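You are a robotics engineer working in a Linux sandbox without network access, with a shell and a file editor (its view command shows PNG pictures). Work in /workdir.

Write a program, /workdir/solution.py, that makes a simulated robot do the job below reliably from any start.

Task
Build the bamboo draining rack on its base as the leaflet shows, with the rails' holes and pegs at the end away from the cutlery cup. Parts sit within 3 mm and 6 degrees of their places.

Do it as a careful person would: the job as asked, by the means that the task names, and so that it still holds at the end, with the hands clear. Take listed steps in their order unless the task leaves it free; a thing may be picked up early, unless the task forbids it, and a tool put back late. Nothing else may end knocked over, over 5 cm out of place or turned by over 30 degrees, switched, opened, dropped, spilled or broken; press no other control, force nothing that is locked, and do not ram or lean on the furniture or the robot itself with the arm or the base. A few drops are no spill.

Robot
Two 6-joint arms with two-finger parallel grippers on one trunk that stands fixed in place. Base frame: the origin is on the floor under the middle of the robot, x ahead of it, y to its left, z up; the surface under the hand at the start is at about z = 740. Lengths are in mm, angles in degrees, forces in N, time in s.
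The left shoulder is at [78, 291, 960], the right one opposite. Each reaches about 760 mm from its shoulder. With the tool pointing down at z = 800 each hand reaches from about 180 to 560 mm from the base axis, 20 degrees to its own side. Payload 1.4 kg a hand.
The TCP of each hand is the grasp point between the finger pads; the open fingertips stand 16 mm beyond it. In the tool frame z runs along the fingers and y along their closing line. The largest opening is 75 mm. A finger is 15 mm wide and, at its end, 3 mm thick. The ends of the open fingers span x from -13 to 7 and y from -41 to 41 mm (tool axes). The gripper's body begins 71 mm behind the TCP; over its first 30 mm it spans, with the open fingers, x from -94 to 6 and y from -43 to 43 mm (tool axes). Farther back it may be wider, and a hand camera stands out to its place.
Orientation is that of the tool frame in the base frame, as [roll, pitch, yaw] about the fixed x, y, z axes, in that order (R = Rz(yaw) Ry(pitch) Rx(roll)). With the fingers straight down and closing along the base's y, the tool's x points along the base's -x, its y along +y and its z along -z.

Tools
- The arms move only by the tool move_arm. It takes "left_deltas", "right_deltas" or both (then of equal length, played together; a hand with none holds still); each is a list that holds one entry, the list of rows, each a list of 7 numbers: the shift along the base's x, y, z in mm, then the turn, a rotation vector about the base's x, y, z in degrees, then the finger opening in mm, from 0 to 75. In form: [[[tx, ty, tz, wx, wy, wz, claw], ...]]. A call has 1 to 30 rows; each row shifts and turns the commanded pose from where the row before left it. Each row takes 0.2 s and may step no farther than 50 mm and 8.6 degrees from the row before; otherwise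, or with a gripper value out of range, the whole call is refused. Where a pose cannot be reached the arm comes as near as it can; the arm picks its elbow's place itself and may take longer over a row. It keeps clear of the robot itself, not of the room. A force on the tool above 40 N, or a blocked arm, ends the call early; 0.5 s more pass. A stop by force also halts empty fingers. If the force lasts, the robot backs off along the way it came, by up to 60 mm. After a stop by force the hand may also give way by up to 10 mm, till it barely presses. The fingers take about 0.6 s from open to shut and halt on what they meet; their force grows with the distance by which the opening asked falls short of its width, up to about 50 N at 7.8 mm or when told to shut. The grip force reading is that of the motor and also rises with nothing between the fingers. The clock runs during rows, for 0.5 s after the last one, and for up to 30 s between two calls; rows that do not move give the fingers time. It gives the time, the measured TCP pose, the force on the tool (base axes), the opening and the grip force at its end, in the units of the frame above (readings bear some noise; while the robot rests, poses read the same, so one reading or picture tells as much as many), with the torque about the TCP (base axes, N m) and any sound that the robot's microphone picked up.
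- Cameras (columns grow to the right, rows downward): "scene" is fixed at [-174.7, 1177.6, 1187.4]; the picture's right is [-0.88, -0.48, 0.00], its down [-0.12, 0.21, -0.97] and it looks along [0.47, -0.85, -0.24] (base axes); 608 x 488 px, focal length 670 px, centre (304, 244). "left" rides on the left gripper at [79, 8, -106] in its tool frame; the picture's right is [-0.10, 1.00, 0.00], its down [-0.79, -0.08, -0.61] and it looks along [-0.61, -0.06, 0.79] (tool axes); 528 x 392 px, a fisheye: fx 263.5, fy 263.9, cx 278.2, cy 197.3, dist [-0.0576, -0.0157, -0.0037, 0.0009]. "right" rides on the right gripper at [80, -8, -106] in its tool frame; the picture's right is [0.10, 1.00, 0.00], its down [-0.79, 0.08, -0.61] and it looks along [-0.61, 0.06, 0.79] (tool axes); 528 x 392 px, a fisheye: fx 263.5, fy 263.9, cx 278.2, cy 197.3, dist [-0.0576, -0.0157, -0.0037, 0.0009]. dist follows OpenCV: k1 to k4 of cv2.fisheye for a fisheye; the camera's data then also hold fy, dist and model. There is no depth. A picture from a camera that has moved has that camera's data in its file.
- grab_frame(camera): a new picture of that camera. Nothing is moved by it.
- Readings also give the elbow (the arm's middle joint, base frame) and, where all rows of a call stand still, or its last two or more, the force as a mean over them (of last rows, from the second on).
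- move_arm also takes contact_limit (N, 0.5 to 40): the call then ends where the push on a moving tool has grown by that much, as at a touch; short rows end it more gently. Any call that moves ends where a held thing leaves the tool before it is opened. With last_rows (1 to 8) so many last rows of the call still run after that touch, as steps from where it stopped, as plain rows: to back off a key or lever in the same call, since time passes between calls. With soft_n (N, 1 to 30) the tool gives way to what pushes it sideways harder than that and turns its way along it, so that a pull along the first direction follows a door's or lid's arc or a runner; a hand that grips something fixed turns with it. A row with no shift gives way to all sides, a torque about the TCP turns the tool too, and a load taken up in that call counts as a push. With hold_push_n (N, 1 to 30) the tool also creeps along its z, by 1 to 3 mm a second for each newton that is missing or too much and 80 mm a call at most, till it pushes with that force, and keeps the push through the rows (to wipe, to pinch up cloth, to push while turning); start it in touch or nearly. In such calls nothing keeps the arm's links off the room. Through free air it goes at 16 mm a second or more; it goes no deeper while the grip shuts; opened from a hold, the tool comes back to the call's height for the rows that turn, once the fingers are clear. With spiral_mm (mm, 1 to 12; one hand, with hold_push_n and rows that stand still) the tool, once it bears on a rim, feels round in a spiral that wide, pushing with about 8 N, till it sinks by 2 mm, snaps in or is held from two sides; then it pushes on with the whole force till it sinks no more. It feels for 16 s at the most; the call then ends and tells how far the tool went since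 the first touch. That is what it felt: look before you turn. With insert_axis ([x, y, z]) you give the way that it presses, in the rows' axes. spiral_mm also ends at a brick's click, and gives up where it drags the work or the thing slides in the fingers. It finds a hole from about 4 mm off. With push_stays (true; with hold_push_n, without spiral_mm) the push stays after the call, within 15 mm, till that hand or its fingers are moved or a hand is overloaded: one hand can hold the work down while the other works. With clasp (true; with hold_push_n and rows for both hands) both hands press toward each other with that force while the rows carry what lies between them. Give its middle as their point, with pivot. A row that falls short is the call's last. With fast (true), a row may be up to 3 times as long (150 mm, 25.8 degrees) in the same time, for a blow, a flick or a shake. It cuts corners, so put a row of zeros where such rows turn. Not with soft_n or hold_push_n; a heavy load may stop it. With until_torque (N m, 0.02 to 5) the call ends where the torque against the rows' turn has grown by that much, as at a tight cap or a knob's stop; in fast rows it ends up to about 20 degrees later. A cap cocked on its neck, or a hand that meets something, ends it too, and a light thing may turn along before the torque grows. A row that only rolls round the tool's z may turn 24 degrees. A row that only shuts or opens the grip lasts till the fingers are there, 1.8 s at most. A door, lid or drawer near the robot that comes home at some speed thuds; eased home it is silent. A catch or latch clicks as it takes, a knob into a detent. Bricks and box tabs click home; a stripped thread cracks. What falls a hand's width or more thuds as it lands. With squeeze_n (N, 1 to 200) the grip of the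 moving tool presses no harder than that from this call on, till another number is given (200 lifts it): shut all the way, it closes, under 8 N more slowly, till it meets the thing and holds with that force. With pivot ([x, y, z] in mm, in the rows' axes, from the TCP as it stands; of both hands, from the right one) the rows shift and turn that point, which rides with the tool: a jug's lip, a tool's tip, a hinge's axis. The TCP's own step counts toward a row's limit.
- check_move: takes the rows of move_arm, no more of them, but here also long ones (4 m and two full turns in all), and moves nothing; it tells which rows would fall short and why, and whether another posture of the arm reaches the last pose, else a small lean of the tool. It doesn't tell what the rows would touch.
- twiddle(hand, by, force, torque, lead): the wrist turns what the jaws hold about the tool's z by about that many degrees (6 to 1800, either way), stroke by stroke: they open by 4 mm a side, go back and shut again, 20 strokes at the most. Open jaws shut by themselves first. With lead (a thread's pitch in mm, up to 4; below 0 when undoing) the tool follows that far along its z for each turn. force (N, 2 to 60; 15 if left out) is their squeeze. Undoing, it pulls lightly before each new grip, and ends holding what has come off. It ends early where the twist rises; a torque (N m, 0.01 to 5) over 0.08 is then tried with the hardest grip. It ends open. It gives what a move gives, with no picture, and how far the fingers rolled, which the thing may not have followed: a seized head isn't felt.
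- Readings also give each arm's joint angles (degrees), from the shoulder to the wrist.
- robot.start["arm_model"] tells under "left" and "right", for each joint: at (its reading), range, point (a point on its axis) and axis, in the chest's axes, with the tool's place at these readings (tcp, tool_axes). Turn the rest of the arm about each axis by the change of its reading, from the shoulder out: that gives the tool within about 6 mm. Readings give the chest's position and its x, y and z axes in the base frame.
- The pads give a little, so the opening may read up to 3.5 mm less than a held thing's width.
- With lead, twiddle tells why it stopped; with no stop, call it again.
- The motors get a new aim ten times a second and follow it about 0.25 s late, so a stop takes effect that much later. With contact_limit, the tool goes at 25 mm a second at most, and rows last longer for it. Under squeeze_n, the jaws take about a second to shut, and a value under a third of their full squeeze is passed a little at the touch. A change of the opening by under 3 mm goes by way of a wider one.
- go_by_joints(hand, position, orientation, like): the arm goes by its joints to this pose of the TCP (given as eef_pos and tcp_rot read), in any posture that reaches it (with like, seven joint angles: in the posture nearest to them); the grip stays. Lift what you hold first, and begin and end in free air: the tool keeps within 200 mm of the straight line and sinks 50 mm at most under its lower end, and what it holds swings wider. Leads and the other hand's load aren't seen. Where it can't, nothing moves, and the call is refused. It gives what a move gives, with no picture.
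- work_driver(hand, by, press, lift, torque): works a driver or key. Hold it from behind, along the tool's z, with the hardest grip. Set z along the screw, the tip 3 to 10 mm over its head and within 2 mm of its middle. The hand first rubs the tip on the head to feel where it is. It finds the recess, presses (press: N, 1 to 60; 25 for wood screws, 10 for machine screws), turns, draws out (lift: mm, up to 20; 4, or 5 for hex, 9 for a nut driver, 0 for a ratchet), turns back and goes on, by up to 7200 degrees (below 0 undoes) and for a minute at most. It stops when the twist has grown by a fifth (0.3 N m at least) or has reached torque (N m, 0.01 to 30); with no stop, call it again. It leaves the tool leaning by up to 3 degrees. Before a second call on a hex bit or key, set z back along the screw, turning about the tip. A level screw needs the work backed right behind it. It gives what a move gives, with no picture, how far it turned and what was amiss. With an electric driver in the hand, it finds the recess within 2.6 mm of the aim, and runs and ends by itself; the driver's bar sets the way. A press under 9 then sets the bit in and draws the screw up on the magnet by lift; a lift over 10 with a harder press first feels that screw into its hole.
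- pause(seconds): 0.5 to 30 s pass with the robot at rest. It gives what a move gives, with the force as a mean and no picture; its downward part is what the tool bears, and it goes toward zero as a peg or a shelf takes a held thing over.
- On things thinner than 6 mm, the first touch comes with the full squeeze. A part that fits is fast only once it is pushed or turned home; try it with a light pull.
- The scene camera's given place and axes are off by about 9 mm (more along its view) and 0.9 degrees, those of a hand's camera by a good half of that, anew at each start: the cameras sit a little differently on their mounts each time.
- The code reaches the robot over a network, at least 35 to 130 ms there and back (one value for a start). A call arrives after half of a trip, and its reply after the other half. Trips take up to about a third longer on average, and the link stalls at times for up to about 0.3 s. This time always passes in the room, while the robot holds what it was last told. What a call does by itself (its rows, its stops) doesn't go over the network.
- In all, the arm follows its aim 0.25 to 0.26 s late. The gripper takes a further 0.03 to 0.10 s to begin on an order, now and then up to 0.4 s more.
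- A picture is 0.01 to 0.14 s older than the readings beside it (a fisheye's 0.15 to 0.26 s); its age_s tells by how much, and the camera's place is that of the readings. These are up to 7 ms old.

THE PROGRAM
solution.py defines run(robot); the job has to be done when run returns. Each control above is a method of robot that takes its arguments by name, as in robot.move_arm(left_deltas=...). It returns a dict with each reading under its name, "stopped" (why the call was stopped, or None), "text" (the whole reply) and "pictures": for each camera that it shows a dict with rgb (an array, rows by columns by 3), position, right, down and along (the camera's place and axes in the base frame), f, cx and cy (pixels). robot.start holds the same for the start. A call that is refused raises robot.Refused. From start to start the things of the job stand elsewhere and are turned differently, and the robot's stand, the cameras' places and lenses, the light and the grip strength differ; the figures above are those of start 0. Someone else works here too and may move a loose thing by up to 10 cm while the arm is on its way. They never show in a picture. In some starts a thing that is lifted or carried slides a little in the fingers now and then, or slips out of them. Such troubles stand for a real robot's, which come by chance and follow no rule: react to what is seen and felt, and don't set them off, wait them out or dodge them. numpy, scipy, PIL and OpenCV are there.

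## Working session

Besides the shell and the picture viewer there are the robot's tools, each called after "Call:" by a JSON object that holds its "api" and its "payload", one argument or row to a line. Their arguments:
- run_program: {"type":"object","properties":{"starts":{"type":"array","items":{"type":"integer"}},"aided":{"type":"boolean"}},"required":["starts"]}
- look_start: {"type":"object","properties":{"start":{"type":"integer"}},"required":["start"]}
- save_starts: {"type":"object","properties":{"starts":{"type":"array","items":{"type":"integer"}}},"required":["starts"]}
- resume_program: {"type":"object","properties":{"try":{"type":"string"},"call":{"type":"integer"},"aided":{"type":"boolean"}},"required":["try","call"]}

Start 0 reads:
time: 0.0
left_eef_pos: [298.7, 150.8, 967.5]
left_tcp_rot: [-178.9, 0.4, 179.9]
left_ft_force: [0.1, 0.8, 0.4]
left_torque: [-0.04, -0.01, 0.04]
left_gripper_width: 74.9
left_gripper_force: 0.0
left_joint angles: [27.4, 9.6, 0.0, 96.9, 72.6, 89.2, 27.4]
left_elbow: [116.9, 271.0, 1220.1]
right_eef_pos: [320.2, -96.0, 967.8]
right_tcp_rot: [179.0, 0.5, -179.9]
right_ft_force: [-0.1, 0.2, -0.1]
right_torque: [0.02, 0.05, -0.05]
right_gripper_width: 74.9
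right_gripper_force: 0.1
right_joint angles: [33.6, 19.9, 0.0, 83.8, 75.3, 89.5, 33.5]
right_elbow: [151.9, -238.9, 1208.1]
chest position: [0.1, 0.0, 960.1]
chest axes: [[1.0, 0.0, 0.0], [0.0, 1.0, 0.0], [0.0, 0.0, 1.0]]
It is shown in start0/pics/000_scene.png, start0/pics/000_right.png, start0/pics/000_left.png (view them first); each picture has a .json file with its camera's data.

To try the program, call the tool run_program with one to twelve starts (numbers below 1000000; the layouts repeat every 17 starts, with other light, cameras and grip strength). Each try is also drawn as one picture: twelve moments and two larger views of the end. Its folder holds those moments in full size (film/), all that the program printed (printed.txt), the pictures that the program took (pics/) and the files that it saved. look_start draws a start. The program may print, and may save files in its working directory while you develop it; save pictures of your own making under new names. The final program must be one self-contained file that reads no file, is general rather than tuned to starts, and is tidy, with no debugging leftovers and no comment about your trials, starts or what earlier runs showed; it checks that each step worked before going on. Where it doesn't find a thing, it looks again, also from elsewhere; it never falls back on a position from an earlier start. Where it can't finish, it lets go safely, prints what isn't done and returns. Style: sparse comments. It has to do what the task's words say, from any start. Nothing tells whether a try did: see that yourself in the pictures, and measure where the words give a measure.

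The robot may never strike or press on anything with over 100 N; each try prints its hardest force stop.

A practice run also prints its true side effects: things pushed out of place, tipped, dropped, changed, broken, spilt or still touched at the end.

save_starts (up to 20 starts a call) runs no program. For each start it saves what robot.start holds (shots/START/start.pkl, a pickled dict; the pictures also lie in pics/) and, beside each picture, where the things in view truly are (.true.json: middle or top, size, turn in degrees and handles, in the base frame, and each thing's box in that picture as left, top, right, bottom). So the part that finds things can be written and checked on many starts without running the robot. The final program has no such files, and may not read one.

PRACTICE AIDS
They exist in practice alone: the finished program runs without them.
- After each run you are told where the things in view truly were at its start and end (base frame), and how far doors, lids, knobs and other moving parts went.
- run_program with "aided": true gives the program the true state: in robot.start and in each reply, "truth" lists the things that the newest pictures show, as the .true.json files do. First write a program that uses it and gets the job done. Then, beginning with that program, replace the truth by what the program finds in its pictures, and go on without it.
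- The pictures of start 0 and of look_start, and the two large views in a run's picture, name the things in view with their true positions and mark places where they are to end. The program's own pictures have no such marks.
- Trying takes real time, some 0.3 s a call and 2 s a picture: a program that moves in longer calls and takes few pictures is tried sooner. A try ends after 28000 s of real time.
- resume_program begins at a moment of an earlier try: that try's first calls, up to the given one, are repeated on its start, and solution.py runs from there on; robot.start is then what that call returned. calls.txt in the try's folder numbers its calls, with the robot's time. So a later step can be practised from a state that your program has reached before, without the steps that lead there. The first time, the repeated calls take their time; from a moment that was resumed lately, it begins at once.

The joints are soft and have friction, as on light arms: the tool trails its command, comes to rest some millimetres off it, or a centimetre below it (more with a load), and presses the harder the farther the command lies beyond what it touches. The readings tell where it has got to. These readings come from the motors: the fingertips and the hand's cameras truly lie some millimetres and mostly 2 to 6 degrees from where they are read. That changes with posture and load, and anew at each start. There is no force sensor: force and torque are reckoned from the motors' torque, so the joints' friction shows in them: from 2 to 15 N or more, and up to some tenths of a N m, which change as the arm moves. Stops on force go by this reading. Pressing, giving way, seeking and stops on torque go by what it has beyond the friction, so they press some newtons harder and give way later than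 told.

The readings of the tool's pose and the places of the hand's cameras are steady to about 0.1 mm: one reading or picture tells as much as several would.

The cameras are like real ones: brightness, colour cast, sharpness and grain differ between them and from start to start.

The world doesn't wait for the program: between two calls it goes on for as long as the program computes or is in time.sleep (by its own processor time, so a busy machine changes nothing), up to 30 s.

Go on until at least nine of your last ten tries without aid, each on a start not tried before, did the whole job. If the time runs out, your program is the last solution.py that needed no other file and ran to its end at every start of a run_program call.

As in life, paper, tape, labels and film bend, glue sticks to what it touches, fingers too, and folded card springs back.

```bash
cd /workdir; ls -laR . | head -50; cat start0/pics/*.json; nproc; free -g; python3 -V
```

```text
.:
total 16
drwxr-xr-x  4 agent agent 4096 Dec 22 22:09 .
drwxr-xr-x 22 root  root  4096 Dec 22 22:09 ..
drwxr-xr-x  2 agent agent 4096 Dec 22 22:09 pics
drwxr-xr-x  3 agent agent 4096 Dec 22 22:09 start0

./pics:
total 8
drwxr-xr-x 2 agent agent 4096 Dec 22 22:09 .
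drwxr-xr-x 4 agent agent 4096 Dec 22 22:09 ..

./start0:
total 12
drwxr-xr-x 3 agent agent 4096 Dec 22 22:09 .
drwxr-xr-x 4 agent agent 4096 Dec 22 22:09 ..
drwxr-xr-x 2 agent agent 4096 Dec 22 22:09 pics

./start0/pics:
total 1040
drwxr-xr-x 2 agent agent   4096 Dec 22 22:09 .
drwxr-xr-x 3 agent agent   4096 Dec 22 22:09 ..
-rw-r--r-- 1 agent agent    275 Jan  1  1970 000_left.json
-rw-r--r-- 1 agent agent 275920 Jan  1  1970 000_left.png
-rw-r--r-- 1 agent agent    272 Jan  1  1970 000_right.json
-rw-r--r-- 1 agent agent 323177 Jan  1  1970 000_right.png
-rw-r--r-- 1 agent agent    198 Jan  1  1970 000_scene.json
-rw-r--r-- 1 agent agent 439616 Jan  1  1970 000_scene.png
{"position": [218.4, 161.6, 1073.6], "right": [0.0998, 0.9949, -0.0171], "down": [0.782, -0.0677, 0.6195], "along": [0.6152, -0.0752, -0.7848], "f": 263.5, "cx": 278.2, "cy": 197.3, "fy": 263.9, "dist": [-0.0576, -0.0157, -0.0037, 0.0009], "model": "fisheye", "age_s": 0.192}{"position": [240.4, -106.1, 1073.4], "right": [-0.0993, 0.9949, 0.0171], "down": [0.781, 0.0673, 0.621], "along": [0.6166, 0.075, -0.7837], "f": 263.5, "cx": 278.2, "cy": 197.3, "fy": 263.9, "dist": [-0.0576, -0.0157, -0.0037, 0.0009], "model": "fisheye", "age_s": 0.209}{"position": [-174.7, 1177.6, 1187.4], "right": [-0.8765, -0.4814, 0.0], "down": [-0.1168, 0.2127, -0.9701], "along": [0.467, -0.8503, -0.2426], "f": 670.4, "cx": 304.0, "cy": 244.0, "age_s": 0.029}2
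               total        used        free      shared  buff/cache   available
Mem:               3           0           3           0           0           3
Swap:              0           0           0
Python 3.13.15
```

View /workdir/start0/pics/000_scene.png

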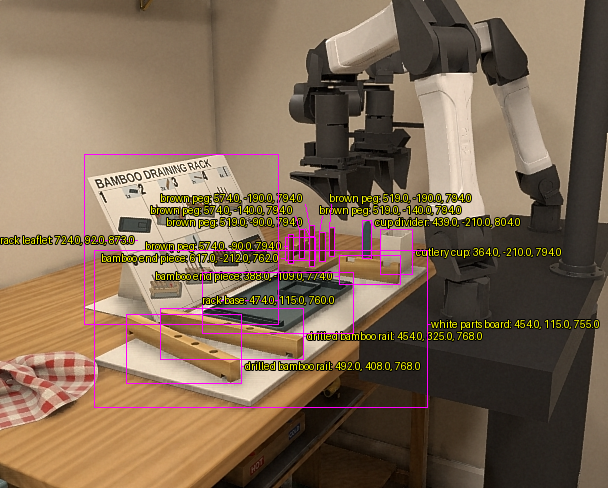

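View /workdir/start0/pics/000_right.png

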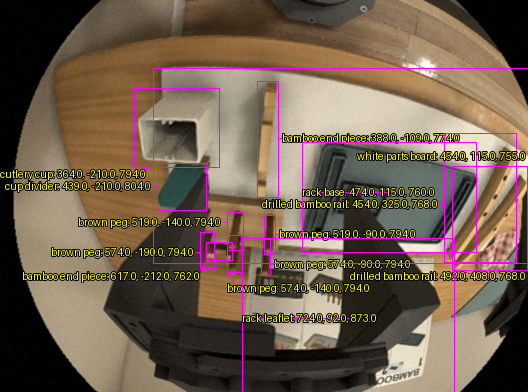

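View /workdir/start0/pics/000_left.png

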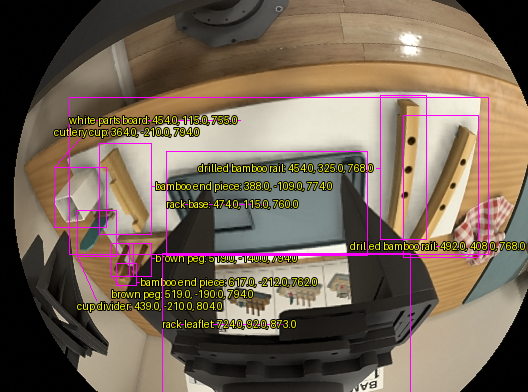

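Call:
{"api": "save_starts", "payload": {
  "starts": [0,1,2,3,4,5,6,7,8,9,10,11,12,13,14,15,16]
}}

```text
shots/0: start.pkl, pics/000_scene.true.json, pics/000_right.true.json, pics/000_left.true.json
shots/1: start.pkl, pics/000_scene.true.json, pics/000_right.true.json, pics/000_left.true.json
shots/2: start.pkl, pics/000_scene.true.json, pics/000_right.true.json, pics/000_left.true.json
shots/3: start.pkl, pics/000_scene.true.json, pics/000_right.true.json, pics/000_left.true.json
shots/4: start.pkl, pics/000_scene.true.json, pics/000_right.true.json, pics/000_left.true.json
shots/5: start.pkl, pics/000_scene.true.json, pics/000_right.true.json, pics/000_left.true.json
shots/6: start.pkl, pics/000_scene.true.json, pics/000_right.true.json, pics/000_left.true.json
shots/7: start.pkl, pics/000_scene.true.json, pics/000_right.true.json, pics/000_left.true.json
shots/8: start.pkl, pics/000_scene.true.json, pics/000_right.true.json, pics/000_left.true.json
shots/9: start.pkl, pics/000_scene.true.json, pics/000_right.true.json, pics/000_left.true.json
shots/10: start.pkl, pics/000_scene.true.json, pics/000_right.true.json, pics/000_left.true.json
shots/11: start.pkl, pics/000_scene.true.json, pics/000_right.true.json, pics/000_left.true.json
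shots/12: start.pkl, pics/000_scene.true.json, pics/000_right.true.json, pics/000_left.true.json
shots/13: start.pkl, pics/000_scene.true.json, pics/000_right.true.json, pics/000_left.true.json
shots/14: start.pkl, pics/000_scene.true.json, pics/000_right.true.json, pics/000_left.true.json
shots/15: start.pkl, pics/000_scene.true.json, pics/000_right.true.json, pics/000_left.true.json
shots/16: start.pkl, pics/000_scene.true.json, pics/000_right.true.json, pics/000_left.true.json
```

```bash
cd /workdir; ls -R shots/0; cat shots/0/pics/000_scene.true.json; echo; python3 -c "
import pickle
d=pickle.load(open('shots/0/start.pkl','rb'))
for k,v in d.items():
    if k=='pictures':
        for c,p in v.items(): print(c,{a:(b if a!='rgb' else b.shape) for a,b in p.items()})
    else: print(k,v)
"; pip list 2>/dev/null
```

```text
shots/0:
pics
start.pkl

shots/0/pics:
000_left.json
000_left.png
000_left.true.json
000_right.json
000_right.png
000_right.true.json
000_scene.json
000_scene.png
000_scene.true.json
{"time_s": 0.0, "things": [{"name": "bamboo end piece", "centre": [388.0, -109.0, 774.0], "size": [140.0, 12.0, 45.0], "yaw": 1.0, "tilt": 0, "foot_top_z": [752.0, 797.0], "box": [339, 255, 400, 284]}, {"name": "drilled bamboo rail", "centre": [454.0, 325.0, 768.0], "size": [280.0, 20.0, 32.0], "yaw": 0.0, "tilt": 0, "foot_top_z": [752.0, 784.0], "box": [160, 308, 303, 359]}, {"name": "brown peg", "centre": [519.0, -90.0, 794.0], "size": [12.0, 12.0, 85.0], "yaw": 90.0, "tilt": 0, "foot_top_z": [752.0, 837.0], "box": [309, 236, 314, 266]}, {"name": "brown peg", "centre": [574.0, -90.0, 794.0], "size": [12.0, 12.0, 85.0], "yaw": 90.0, "tilt": 0, "foot_top_z": [752.0, 837.0], "box": [288, 234, 293, 263]}, {"name": "brown peg", "centre": [519.0, -140.0, 794.0], "size": [12.0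, 12.0, 85.0], "yaw": 90.0, "tilt": 0, "foot_top_z": [752.0, 837.0], "box": [319, 232, 325, 261]}, {"name": "bamboo end piece", "centre": [617.0, -212.0, 762.0], "size": [140.0, 12.0, 45.0], "yaw": 93.0, "tilt": 0, "foot_top_z": [740.0, 785.0], "box": [285, 237, 315, 260]}, {"name": "drilled bamboo rail", "centre": [492.0, 408.0, 768.0], "size": [280.0, 20.0, 32.0], "yaw": -15.0, "tilt": 0, "foot_top_z": [752.0, 784.0], "box": [126, 314, 241, 383]}, {"name": "brown peg", "centre": [574.0, -140.0, 794.0], "size": [12.0, 12.0, 85.0], "yaw": 90.0, "tilt": 0, "foot_top_z": [752.0, 837.0], "box": [299, 229, 304, 258]}, {"name": "brown peg", "centre": [519.0, -190.0, 794.0], "size": [12.0, 12.0, 85.0], "yaw": 90.0, "tilt": 0, "foot_top_z": [752.0, 837.0], "box": [329, 227, 334, 256]}, {"name": "brown peg", "centre": [574.0, -190.0, 794.0], "size": [12.0, 12.0, 85.0], "yaw": 90.0, "tilt": 0, "foot_top_z": [752.0, 837.0], "box": [309, 225, 314, 237]}, {"name": "cutlery cup", "centre": [364.0, -210.0, 794.0], "size": [70.0, 52.0, 85.0], "yaw": -90.0, "tilt": 0, "foot_top_z": [752.0, 837.0], "box": [380, 229, 412, 274]}, {"name": "cup divider", "centre": [439.0, -210.0, 804.0], "size": [45.0, 3.0, 105.0], "yaw": -90.0, "tilt": 0, "foot_top_z": [752.0, 857.0], "box": [362, 220, 371, 258]}, {"name": "rack base", "centre": [474.0, 115.0, 760.0], "size": [300.0, 175.0, 16.0], "yaw": -90.0, "tilt": 0, "foot_top_z": [752.0, 768.0], "box": [202, 272, 353, 333]}, {"name": "white parts board", "centre": [454.0, 115.0, 755.0], "size": [740.0, 300.0, 30.0], "yaw": -90.0, "tilt": 0, "foot_top_z": [740.0, 770.0], "box": [94, 250, 427, 407]}, {"name": "rack leaflet", "centre": [724.0, 92.0, 873.0], "size": [420.0, 193.0, 265.0], "yaw": -91.0, "tilt": 0, "foot_top_z": [740.0, 1005.0], "box": [84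, 154, 278, 324]}]}
stopped None
text time: 0.0
left_eef_pos: [298.7, 150.8, 967.5]
left_tcp_rot: [-178.9, 0.4, 179.9]
left_ft_force: [0.1, 0.8, 0.4]
left_torque: [-0.04, -0.01, 0.04]
left_gripper_width: 74.9
left_gripper_force: 0.0
left_joint angles: [27.4, 9.6, 0.0, 96.9, 72.6, 89.2, 27.4]
left_elbow: [116.9, 271.0, 1220.1]
right_eef_pos: [320.2, -96.0, 967.8]
right_tcp_rot: [179.0, 0.5, -179.9]
right_ft_force: [-0.1, 0.2, -0.1]
right_torque: [0.02, 0.05, -0.05]
right_gripper_width: 74.9
right_gripper_force: 0.1
right_joint angles: [33.6, 19.9, 0.0, 83.8, 75.3, 89.5, 33.5]
right_elbow: [151.9, -238.9, 1208.1]
chest position: [0.1, 0.0, 960.1]
chest axes: [[1.0, 0.0, 0.0], [0.0, 1.0, 0.0], [0.0, 0.0, 1.0]]
time 0.0
left_eef_pos [298.7, 150.8, 967.5]
left_tcp_rot [-178.9, 0.4, 179.9]
left_ft_force [0.1, 0.8, 0.4]
left_torque [-0.04, -0.01, 0.04]
left_gripper_width 74.9
left_gripper_force 0.0
left_joint angles [27.4, 9.6, 0.0, 96.9, 72.6, 89.2, 27.4]
left_elbow [116.9, 271.0, 1220.1]
right_eef_pos [320.2, -96.0, 967.8]
right_tcp_rot [179.0, 0.5, -179.9]
right_ft_force [-0.1, 0.2, -0.1]
right_torque [0.02, 0.05, -0.05]
right_gripper_width 74.9
right_gripper_force 0.1
right_joint angles [33.6, 19.9, 0.0, 83.8, 75.3, 89.5, 33.5]
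right_elbow [151.9, -238.9, 1208.1]
chest position [0.1, 0.0, 960.1]
chest axes [[1.0, 0.0, 0.0], [0.0, 1.0, 0.0], [0.0, 0.0, 1.0]]
scene {'position': array([-174.7, 1177.6, 1187.4]), 'right': array([-0.8765, -0.4814,  0.    ]), 'down': array([-0.1168,  0.2127, -0.9701]), 'along': array([ 0.467 , -0.8503, -0.2426]), 'f': 670.4, 'cx': 304.0, 'cy': 244.0, 'age_s': 0.029, 'rgb': (488, 608, 3)}
right {'position': array([ 240.4, -106.1, 1073.4]), 'right': array([-0.0993,  0.9949,  0.0171]), 'down': array([0.781 , 0.0673, 0.621 ]), 'along': array([ 0.6166,  0.075 , -0.7837]), 'f': 263.5, 'cx': 278.2, 'cy': 197.3, 'fy': 263.9, 'dist': array([-0.0576, -0.0157, -0.0037,  0.0009]), 'model': 'fisheye', 'age_s': 0.209, 'rgb': (392, 528, 3)}
left {'position': array([ 218.4,  161.6, 1073.6]), 'right': array([ 0.0998,  0.9949, -0.0171]), 'down': array([ 0.782 , -0.0677,  0.6195]), 'along': array([ 0.6152, -0.0752, -0.7848]), 'f': 263.5, 'cx': 278.2, 'cy': 197.3, 'fy': 263.9, 'dist': array([-0.0576, -0.0157, -0.0037,  0.0009]), 'model': 'fisheye', 'age_s': 0.192, 'rgb': (392, 528, 3)}
arm_model {'left': {'at': [27.45, 9.57, 0.0, 96.94, 72.61, 89.24, 27.35], 'range': [[-148.0, 173.0], [-88.0, 118.0], [0.0, 0.0], [2.0, 175.0], [-88.0, 88.0], [2.0, 178.0], [-118.0, 118.0]], 'point': [[60.0, 300.0, -40.9], [77.7, 290.8, 0.0], [77.7, 290.8, 0.0], [116.7, 270.5, 260.3], [340.3, 154.4, 248.2], [376.3, 135.7, 174.8], [341.6, 153.2, 138.9]], 'axis': [[0.0, 0.0, -1.0], [0.4609, 0.8874, 0.0], [0.0, 0.0, 0.0], [0.4609, 0.8874, 0.0], [0.4609, 0.8874, 0.0], [0.8873, -0.4609, 0.0154], [-0.0075, 0.0188, 0.9998]], 'slides': [False, False, False, False, False, False, False], 'tcp': [298.5, 150.8, 7.6], 'tool_axes': [[-1.0, 0.0017, -0.0076], [0.0018, 0.9998, -0.0188], [0.0075, -0.0188, -0.9998]]}, 'right':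 {'at': [33.59, 19.9, 0.0, 83.78, 75.32, 89.46, 33.46], 'range': [[-148.0, 173.0], [-88.0, 118.0], [0.0, 0.0], [2.0, 175.0], [-88.0, 88.0], [2.0, 178.0], [-118.0, 118.0]], 'point': [[60.0, -300.0, -40.9], [76.6, -288.9, 0.0], [76.6, -288.9, 0.0], [151.5, -239.2, 248.2], [361.7, -99.7, 248.6], [395.6, -77.1, 175.3], [363.1, -98.3, 139.3]], 'axis': [[0.0, 0.0, 1.0], [-0.5532, 0.8331, 0.0], [0.0, 0.0, 0.0], [-0.5532, 0.8331, 0.0], [-0.5532, 0.8331, 0.0], [-0.8329, -0.5531, -0.0174], [0.0093, 0.0176, -0.9998]], 'slides': [False, False, False, False, False, False, False], 'tcp': [320.3, -96.1, 7.9], 'tool_axes': [[-1.0, -0.0022, -0.0093], [-0.0024, 0.9998, 0.0175], [0.0093, 0.0176, -0.9998]]}}
```

```bash
cd /workdir; python3 -c "
import json,pickle
for s in range(17):
    th={}
    L=[]
    for c in ['scene','left','right']:
        for t in json.load(open(f'shots/{s}/pics/000_{c}.true.json'))['things']:
            k=(t['name'],tuple(t['centre']))
            th[k]=t
    d=pickle.load(open(f'shots/{s}/start.pkl','rb'))
    print('---',s,d['left_eef_pos'],d['right_eef_pos'],d['pictures']['scene']['position'],d['pictures']['scene']['f'],d['pictures']['left']['f'],d['chest position'])
    for k in sorted(th):
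        t=th[k]
        if t['name']=='brown peg': continue
        print('  ',t['name'],t['centre'],t['size'],t['yaw'],t['tilt'],t['foot_top_z'])
    print('   pegs',[ (th[k]['centre']) for k in sorted(th) if k[0]=='brown peg'], [th[k]['size'] for k in th if k[0]=='brown peg'][0])
" | sed 's/\.0//g'; python3 -c "import cv2,scipy,numpy;print(cv2.__version__,scipy.__version__,numpy.__version__)"; python3 -c "import matplotlib"; python3 -c "import torch"; which gcc g++ cc
```

```text
--- 0 [298.7, 150.8, 967.5] [320.2, -96, 967.8] [-174.7 1177.6 1187.4] 670.4 263.5 [0.1, 0, 960.1]
   bamboo end piece [388, -109, 774] [140, 12, 45] 1 0 [752, 797]
   bamboo end piece [617, -212, 762] [140, 12, 45] 93 0 [740, 785]
   cup divider [439, -210, 804] [45, 3, 105] -90 0 [752, 857]
   cutlery cup [364, -210, 794] [70, 52, 85] -90 0 [752, 837]
   drilled bamboo rail [454, 325, 768] [280, 20, 32] 0 0 [752, 784]
   drilled bamboo rail [492, 408, 768] [280, 20, 32] -15 0 [752, 784]
   rack base [474, 115, 760] [300, 175, 16] -90 0 [752, 768]
   rack leaflet [724, 92, 873] [420, 193, 265] -91 0 [740, 1005]
   white parts board [454, 115, 755] [740, 300, 30] -90 0 [740, 770]
   pegs [[519, -190, 794], [519, -140, 794], [519, -90, 794], [574, -190, 794], [574, -140, 794], [574, -90, 794]] [12, 12, 85]
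--- 1 [300.6, 152.3, 966.3] [260, -470.3, 965.3] [  90.8 1186.4 1187. ] 670.4 263.5 [-0.1, -0.1, 960]
   bamboo end piece [284, 39, 774] [140, 12, 45] 65 0 [752, 797]
   bamboo end piece [517, -385, 770] [140, 12, 45] -35 10 [740, 800]
   cup divider [389, -310, 804] [45, 3, 105] -90 0 [752, 857]
   cutlery cup [314, -310, 794] [70, 52, 85] -90 0 [752, 837]
   drilled bamboo rail [404, 225, 768] [280, 20, 32] 0 0 [752, 784]
   drilled bamboo rail [435, 360, 768] [280, 20, 32] -3 0 [752, 784]
   rack base [424, 15, 760] [300, 175, 16] -90 0 [752, 768]
   rack leaflet [692, 100, 873] [420, 193, 265] -94 0 [740, 1005]
   white parts board [404, 15, 755] [740, 300, 30] -90 0 [740, 770]
   pegs [[469, -290, 794], [469, -240, 794], [469, -190, 794], [524, -290, 794], [524, -240, 794], [524, -190, 794]] [12, 12, 85]
--- 2 [273.4, 31.7, 967.8] [296.1, -261.9, 1022.3] [  10.6  722.3 1104.7] 667.2 263.5 [0, 0.1, 960]
   bamboo end piece [277, -239, 762] [140, 12, 45] -96 0 [740, 785]
   bamboo end piece [371, -395, 762] [140, 12, 45] -12 0 [740, 785]
   cup divider [439, -310, 804] [45, 3, 105] -90 0 [752, 857]
   cutlery cup [364, -310, 794] [70, 52, 85] -90 0 [752, 837]
   drilled bamboo rail [454, 225, 768] [280, 20, 32] 0 0 [752, 784]
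   drilled bamboo rail [454, 300, 768] [280, 20, 32] 0 0 [752, 784]
   rack base [474, 15, 760] [300, 175, 16] -90 0 [752, 768]
   white parts board [454, 15, 755] [740, 300, 30] -90 0 [740, 770]
   pegs [[519, -290, 794], [519, -240, 794], [519, -190, 794], [574, -290, 794], [574, -240, 794], [574, -190, 794]] [12, 12, 85]
--- 3 [300.4, 150.2, 1026.1] [256.2, -472, 965.1] [-544.3  722.2 1372.9] 670.4 263.5 [-0.1, -0, 959.8]
   bamboo end piece [297, -116, 774] [140, 12, 45] -74 0 [752, 797]
   bamboo end piece [497, -345, 746] [140, 12, 45] -163 90 [740, 752]
   cup divider [389, -260, 804] [45, 3, 105] -90 0 [752, 857]
   cutlery cup [314, -260, 794] [70, 52, 85] -90 0 [752, 837]
   drilled bamboo rail [366, 348, 768] [280, 20, 32] 171 0 [752, 784]
   drilled bamboo rail [404, 275, 768] [280, 20, 32] 0 0 [752, 784]
   rack base [424, 65, 760] [300, 175, 16] -90 0 [752, 768]
   white parts board [404, 65, 755] [740, 300, 30] -90 0 [740, 770]
   pegs [[469, -240, 794], [469, -190, 794], [469, -140, 794], [524, -240, 794], [524, -190, 794], [524, -140, 794]] [12, 12, 85]
--- 4 [330.5, 220, 988.9] [270.1, -51.1, 967] [  16.1  889.2 1096.1] 597.9 263.5 [0.1, -0.1, 959.9]
   bamboo end piece [268, 233, 774] [140, 12, 45] -82 0 [752, 797]
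   bamboo end piece [339, -35, 774] [140, 12, 45] 180 0 [752, 797]
   cup divider [389, -160, 804] [45, 3, 105] -90 0 [752, 857]
   cutlery cup [314, -160, 794] [70, 52, 85] -90 0 [752, 837]
   drilled bamboo rail [404, 375, 768] [280, 20, 32] 0 0 [752, 784]
   drilled bamboo rail [455, 456, 768] [280, 20, 32] 168 0 [752, 784]
   rack base [424, 165, 760] [300, 175, 16] -90 0 [752, 768]
   rack leaflet [704, 130, 873] [420, 193, 265] -84 0 [740, 1005]
   white parts board [404, 165, 755] [740, 300, 30] -90 0 [740, 770]
   pegs [[469, -140, 794], [469, -90, 794], [469, -40, 794], [524, -140, 794], [524, -90, 794], [524, -40, 794]] [12, 12, 85]
--- 5 [348, 188, 967.1] [312.7, -118.4, 967.8] [ -25.5  758.9 1255.3] 558.5 263.5 [-0.1, -0, 960]
   bamboo end piece [289, -140, 774] [140, 12, 45] 180 0 [752, 797]
   bamboo end piece [446, -221, 774] [140, 12, 45] 5 0 [752, 797]
   cup divider [339, -210, 804] [45, 3, 105] -90 0 [752, 857]
   cutlery cup [264, -210, 794] [70, 52, 85] -90 0 [752, 837]
   drilled bamboo rail [354, 325, 768] [280, 20, 32] 0 0 [752, 784]
   drilled bamboo rail [385, 406, 768] [280, 20, 32] 171 0 [752, 784]
   rack base [374, 115, 760] [300, 175, 16] -90 0 [752, 768]
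   rack leaflet [663, 112, 873] [420, 193, 265] -80 0 [740, 1005]
   white parts board [354, 115, 755] [740, 300, 30] -90 0 [740, 770]
   pegs [[419, -190, 794], [419, -140, 794], [419, -90, 794], [474, -190, 794], [474, -140, 794], [474, -90, 794]] [12, 12, 85]
--- 6 [274, 20.4, 968] [217.4, -505.7, 965.4] [  99.4  100.2 1768.1] 543.6 263.5 [0, -0, 960]
   bamboo end piece [301, -178, 774] [140, 12, 45] 99 0 [752, 797]
   bamboo end piece [432, -281, 774] [140, 12, 45] -86 0 [752, 797]
   cup divider [389, -360, 804] [45, 3, 105] -90 0 [752, 857]
   cutlery cup [314, -360, 794] [70, 52, 85] -90 0 [752, 837]
   drilled bamboo rail [404, 175, 768] [280, 20, 32] 0 0 [752, 784]
   drilled bamboo rail [418, 270, 768] [280, 20, 32] -176 0 [752, 784]
   rack base [424, -35, 760] [300, 175, 16] -90 0 [752, 768]
   white parts board [404, -35, 755] [740, 300, 30] -90 0 [740, 770]
   pegs [[469, -340, 794], [469, -290, 794], [469, -240, 794], [524, -340, 794], [524, -290, 794], [524, -240, 794]] [12, 12, 85]
--- 7 [313, 124.6, 967] [293.2, -161, 1017.5] [ -53.   990.5 1076.3] 670.4 263.5 [-0, -0.1, 960.1]
   bamboo end piece [274, -150, 774] [140, 12, 45] 13 0 [752, 797]
   bamboo end piece [538, -307, 746] [140, 12, 45] 95 90 [740, 752]
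   cup divider [339, -260, 804] [45, 3, 105] -90 0 [752, 857]
   cutlery cup [244, -267, 794] [70, 52, 85] -169 0 [752, 837]
   drilled bamboo rail [321, 427, 768] [280, 20, 32] 56 0 [752, 784]
   drilled bamboo rail [354, 275, 768] [280, 20, 32] 0 0 [752, 784]
   rack base [374, 65, 760] [300, 175, 16] -90 0 [752, 768]
   rack leaflet [637, 32, 873] [420, 193, 265] -91 0 [740, 1005]
   white parts board [354, 65, 755] [740, 300, 30] -90 0 [740, 770]
   pegs [[419, -240, 794], [419, -190, 794], [419, -140, 794], [474, -240, 794], [474, -190, 794], [474, -140, 794]] [12, 12, 85]
--- 8 [255.5, 98.5, 1002.5] [245.6, -482.2, 964.1] [ 164.9  759.1 1254.4] 559.2 263.5 [0.1, -0.1, 960.1]
   bamboo end piece [331, -103, 774] [140, 12, 45] 86 0 [752, 797]
   bamboo end piece [639, -299, 770] [140, 12, 45] 154 7 [740, 801]
   cup divider [439, -260, 804] [45, 3, 105] -90 0 [752, 857]
   cutlery cup [326, -268, 794] [70, 52, 85] 129 0 [752, 837]
   drilled bamboo rail [454, 275, 768] [280, 20, 32] 0 0 [752, 784]
   drilled bamboo rail [454, 350, 768] [280, 20, 32] 0 0 [752, 784]
   rack base [474, 65, 760] [300, 175, 16] -90 0 [752, 768]
   white parts board [454, 65, 755] [740, 300, 30] -90 0 [740, 770]
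   pegs [[519, -240, 794], [519, -190, 794], [519, -140, 794], [574, -240, 794], [574, -190, 794], [574, -140, 794]] [12, 12, 85]
--- 9 [303.5, 139.2, 999.9] [263.7, -459.9, 1013.3] [  58.8  776.4 1153.2] 644.3 263.5 [0, -0, 960.2]
   bamboo end piece [320, 18, 774] [140, 12, 45] -120 0 [752, 797]
   bamboo end piece [636, -289, 746] [140, 12, 45] 98 90 [740, 752]
   cup divider [439, -260, 804] [45, 3, 105] -90 0 [752, 857]
   cutlery cup [364, -260, 794] [70, 52, 85] -90 0 [752, 837]
   drilled bamboo rail [437, 329, 768] [280, 20, 32] 172 0 [752, 784]
   drilled bamboo rail [454, 275, 768] [280, 20, 32] 0 0 [752, 784]
   rack base [474, 65, 760] [300, 175, 16] -90 0 [752, 768]
   white parts board [454, 65, 755] [740, 300, 30] -90 0 [740, 770]
   pegs [[519, -240, 794], [519, -190, 794], [519, -140, 794], [574, -240, 794], [574, -190, 794], [574, -140, 794]] [12, 12, 85]
--- 10 [298.5, 149.9, 997.9] [307.8, -127.9, 998.9] [ -19.8 1012.5 1114.4] 670.4 263.5 [0, -0.1, 960.1]
   bamboo end piece [294, -81, 774] [140, 12, 45] 23 0 [752, 797]
   bamboo end piece [511, -308, 746] [140, 12, 45] 26 90 [740, 752]
   cup divider [389, -210, 804] [45, 3, 105] -90 0 [752, 857]
   cutlery cup [314, -210, 794] [70, 52, 85] -90 0 [752, 837]
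   drilled bamboo rail [404, 325, 768] [280, 20, 32] 0 0 [752, 784]
   drilled bamboo rail [425, 491, 768] [280, 20, 32] -75 5 [740, 795]
   rack base [424, 115, 760] [300, 175, 16] -90 0 [752, 768]
   rack leaflet [708, 97, 873] [420, 193, 265] -81 0 [740, 1005]
   white parts board [404, 115, 755] [740, 300, 30] -90 0 [740, 770]
   pegs [[469, -190, 794], [469, -140, 794], [469, -90, 794], [524, -190, 794], [524, -140, 794], [524, -90, 794]] [12, 12, 85]
--- 11 [310.3, 127.3, 967.2] [271, -453.5, 964.9] [ 113.4  940.4 1287.8] 566.6 263.5 [-0.1, 0, 960.1]
   bamboo end piece [238, -12, 762] [140, 12, 45] 92 0 [740, 785]
   bamboo end piece [370, -355, 762] [140, 12, 45] 177 0 [740, 785]
   cup divider [389, -260, 804] [45, 3, 105] -90 0 [752, 857]
   cutlery cup [314, -260, 794] [70, 52, 85] -90 0 [752, 837]
   drilled bamboo rail [383, 447, 767] [280, 20, 32] 55 5 [740, 794]
   drilled bamboo rail [404, 275, 768] [280, 20, 32] 0 0 [752, 784]
   rack base [424, 65, 760] [300, 175, 16] -90 0 [752, 768]
   rack leaflet [689, 1, 873] [420, 193, 265] -89 0 [740, 1005]
   white parts board [404, 65, 755] [740, 300, 30] -90 0 [740, 770]
   pegs [[469, -240, 794], [469, -190, 794], [469, -140, 794], [524, -240, 794], [524, -190, 794], [524, -140, 794]] [12, 12, 85]
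--- 12 [267, 54.5, 967.7] [228, -498.8, 965.9] [-776.7 2247.4 1925.5] 670.4 263.5 [-0, -0.2, 959.9]
   bamboo end piece [309, -331, 774] [140, 12, 45] -97 0 [752, 797]
   bamboo end piece [389, -240, 774] [140, 12, 45] 180 0 [752, 797]
   cup divider [439, -310, 804] [45, 3, 105] -90 0 [752, 857]
   cutlery cup [364, -310, 794] [70, 52, 85] -90 0 [752, 837]
   drilled bamboo rail [454, 225, 768] [280, 20, 32] 0 0 [752, 784]
   drilled bamboo rail [493, 324, 768] [280, 20, 32] 20 0 [752, 784]
   rack base [474, 15, 760] [300, 175, 16] -90 0 [752, 768]
   white parts board [454, 15, 755] [740, 300, 30] -90 0 [740, 770]
   pegs [[519, -290, 794], [519, -240, 794], [519, -190, 794], [574, -290, 794], [574, -240, 794], [574, -190, 794]] [12, 12, 85]
--- 13 [269.6, 61.4, 988.6] [242.8, -483.2, 965.4] [ -10.8  728.7 1245.4] 567.7 263.5 [0.1, 0.1, 960]
   bamboo end piece [278, -131, 774] [140, 12, 45] 71 0 [752, 797]
   bamboo end piece [621, -297, 762] [140, 12, 45] -71 0 [740, 785]
   cup divider [389, -310, 804] [45, 3, 105] -90 0 [752, 857]
   cutlery cup [314, -310, 794] [70, 52, 85] -90 0 [752, 837]
   drilled bamboo rail [412, 359, 768] [280, 20, 32] -6 0 [752, 784]
   drilled bamboo rail [413, 233, 768] [280, 20, 32] 163 0 [752, 784]
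   rack base [424, 15, 760] [300, 175, 16] -90 0 [752, 768]
   rack leaflet [683, 48, 873] [420, 193, 265] -91 0 [740, 1005]
   white parts board [404, 15, 755] [740, 300, 30] -90 0 [740, 770]
   pegs [[469, -290, 794], [469, -240, 794], [469, -190, 794], [524, -290, 794], [524, -240, 794], [524, -190, 794]] [12, 12, 85]
--- 14 [297.5, 150.5, 1024.6] [272.8, -443.9, 964.4] [ 252.3  867.6 1210.6] 581 263.5 [0, -0.2, 960]
   bamboo end piece [263, -69, 774] [140, 12, 45] 180 0 [752, 797]
   bamboo end piece [289, -140, 774] [140, 12, 45] 180 0 [752, 797]
   cup divider [339, -210, 804] [45, 3, 105] -90 0 [752, 857]
   cutlery cup [226, -219, 794] [70, 52, 85] 121 0 [752, 837]
   drilled bamboo rail [354, 325, 768] [280, 20, 32] 0 0 [752, 784]
   drilled bamboo rail [354, 400, 768] [280, 20, 32] 0 0 [752, 784]
   rack base [374, 115, 760] [300, 175, 16] -90 0 [752, 768]
   rack leaflet [661, 102, 873] [420, 193, 265] -97 0 [740, 1005]
   white parts board [354, 115, 755] [740, 300, 30] -90 0 [740, 770]
   pegs [[419, -190, 794], [419, -140, 794], [419, -90, 794], [474, -190, 794], [474, -140, 794], [474, -90, 794]] [12, 12, 85]
--- 15 [264.5, 63.5, 967.6] [243.2, -486.3, 1012.9] [ -24.1  777.6 1077.1] 651.8 263.5 [-0.1, 0, 959.9]
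   bamboo end piece [302, -151, 774] [140, 12, 45] 180 0 [752, 797]
   bamboo end piece [526, -334, 762] [140, 12, 45] -11 0 [740, 785]
   cup divider [389, -260, 804] [45, 3, 105] -90 0 [752, 857]
   cutlery cup [314, -260, 794] [70, 52, 85] -90 0 [752, 837]
   drilled bamboo rail [404, 275, 768] [280, 20, 32] 0 0 [752, 784]
   drilled bamboo rail [404, 350, 768] [280, 20, 32] 0 0 [752, 784]
   rack base [424, 65, 760] [300, 175, 16] -90 0 [752, 768]
   white parts board [404, 65, 755] [740, 300, 30] -90 0 [740, 770]
   pegs [[469, -240, 794], [469, -190, 794], [469, -140, 794], [524, -240, 794], [524, -190, 794], [524, -140, 794]] [12, 12, 85]
--- 16 [312.8, 113.4, 967.8] [239.4, -494.1, 989.8] [ 172.   767.5 1117.1] 609 263.5 [-0, 0.1, 960]
   bamboo end piece [290, -174, 762] [140, 12, 45] -87 0 [740, 785]
   bamboo end piece [389, -185, 774] [140, 12, 45] 180 0 [752, 797]
   cup divider [439, -310, 804] [45, 3, 105] -90 0 [752, 857]
   cutlery cup [364, -310, 794] [70, 52, 85] -90 0 [752, 837]
   drilled bamboo rail [421, 294, 768] [280, 20, 32] 14 0 [752, 784]
   drilled bamboo rail [454, 225, 768] [280, 20, 32] 0 0 [752, 784]
   rack base [474, 15, 760] [300, 175, 16] -90 0 [752, 768]
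   white parts board [454, 15, 755] [740, 300, 30] -90 0 [740, 770]
   pegs [[519, -290, 794], [519, -240, 794], [519, -190, 794], [574, -290, 794], [574, -240, 794], [574, -190, 794]] [12, 12, 85]
4.12.0 1.16.1 2.3.5Traceback (most recent call last):
  File "<string>", line 1, in <module>
    import matplotlib
ModuleNotFoundError: No module named 'matplotlib'
Traceback (most recent call last):
  File "<string>", line 1, in <module>
    import torch
ModuleNotFoundError: No module named 'torch'
which: no gcc in (/usr/local/sbin:/usr/local/bin:/usr/sbin:/usr/bin:/sbin:/bin)
which: no g++ in (/usr/local/sbin:/usr/local/bin:/usr/sbin:/usr/bin:/sbin:/bin)
which: no cc in (/usr/local/sbin:/usr/local/bin:/usr/sbin:/usr/bin:/sbin:/bin)
```

```bash
cd /workdir; mkdir -p v; python3 -c "
import cv2,numpy as np
ims=[cv2.imread(f'shots/{s}/pics/000_scene.png') for s in range(17)]
print([i.shape for i in ims])
def sheet(l,n):
    l=l+[np.zeros_like(l[0])]*(-len(l)%n)
    return np.vstack([np.hstack(l[i:i+n]) for i in range(0,len(l),n)])
cv2.imwrite('v/a.png',sheet(ims[1:10],3))
cv2.imwrite('v/b.png',sheet(ims[10:],3))
cv2.imwrite('v/c.png',cv2.resize(ims[0][140:420,70:440],None,fx=4,fy=4,interpolation=cv2.INTER_CUBIC))
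"
```

```text
[(488, 608, 3), (488, 608, 3), (488, 608, 3), (488, 608, 3), (488, 608, 3), (488, 608, 3), (488, 608, 3), (488, 608, 3), (488, 608, 3), (488, 608, 3), (488, 608, 3), (488, 608, 3), (488, 608, 3), (488, 608, 3), (488, 608, 3), (488, 608, 3), (488, 608, 3)]
```

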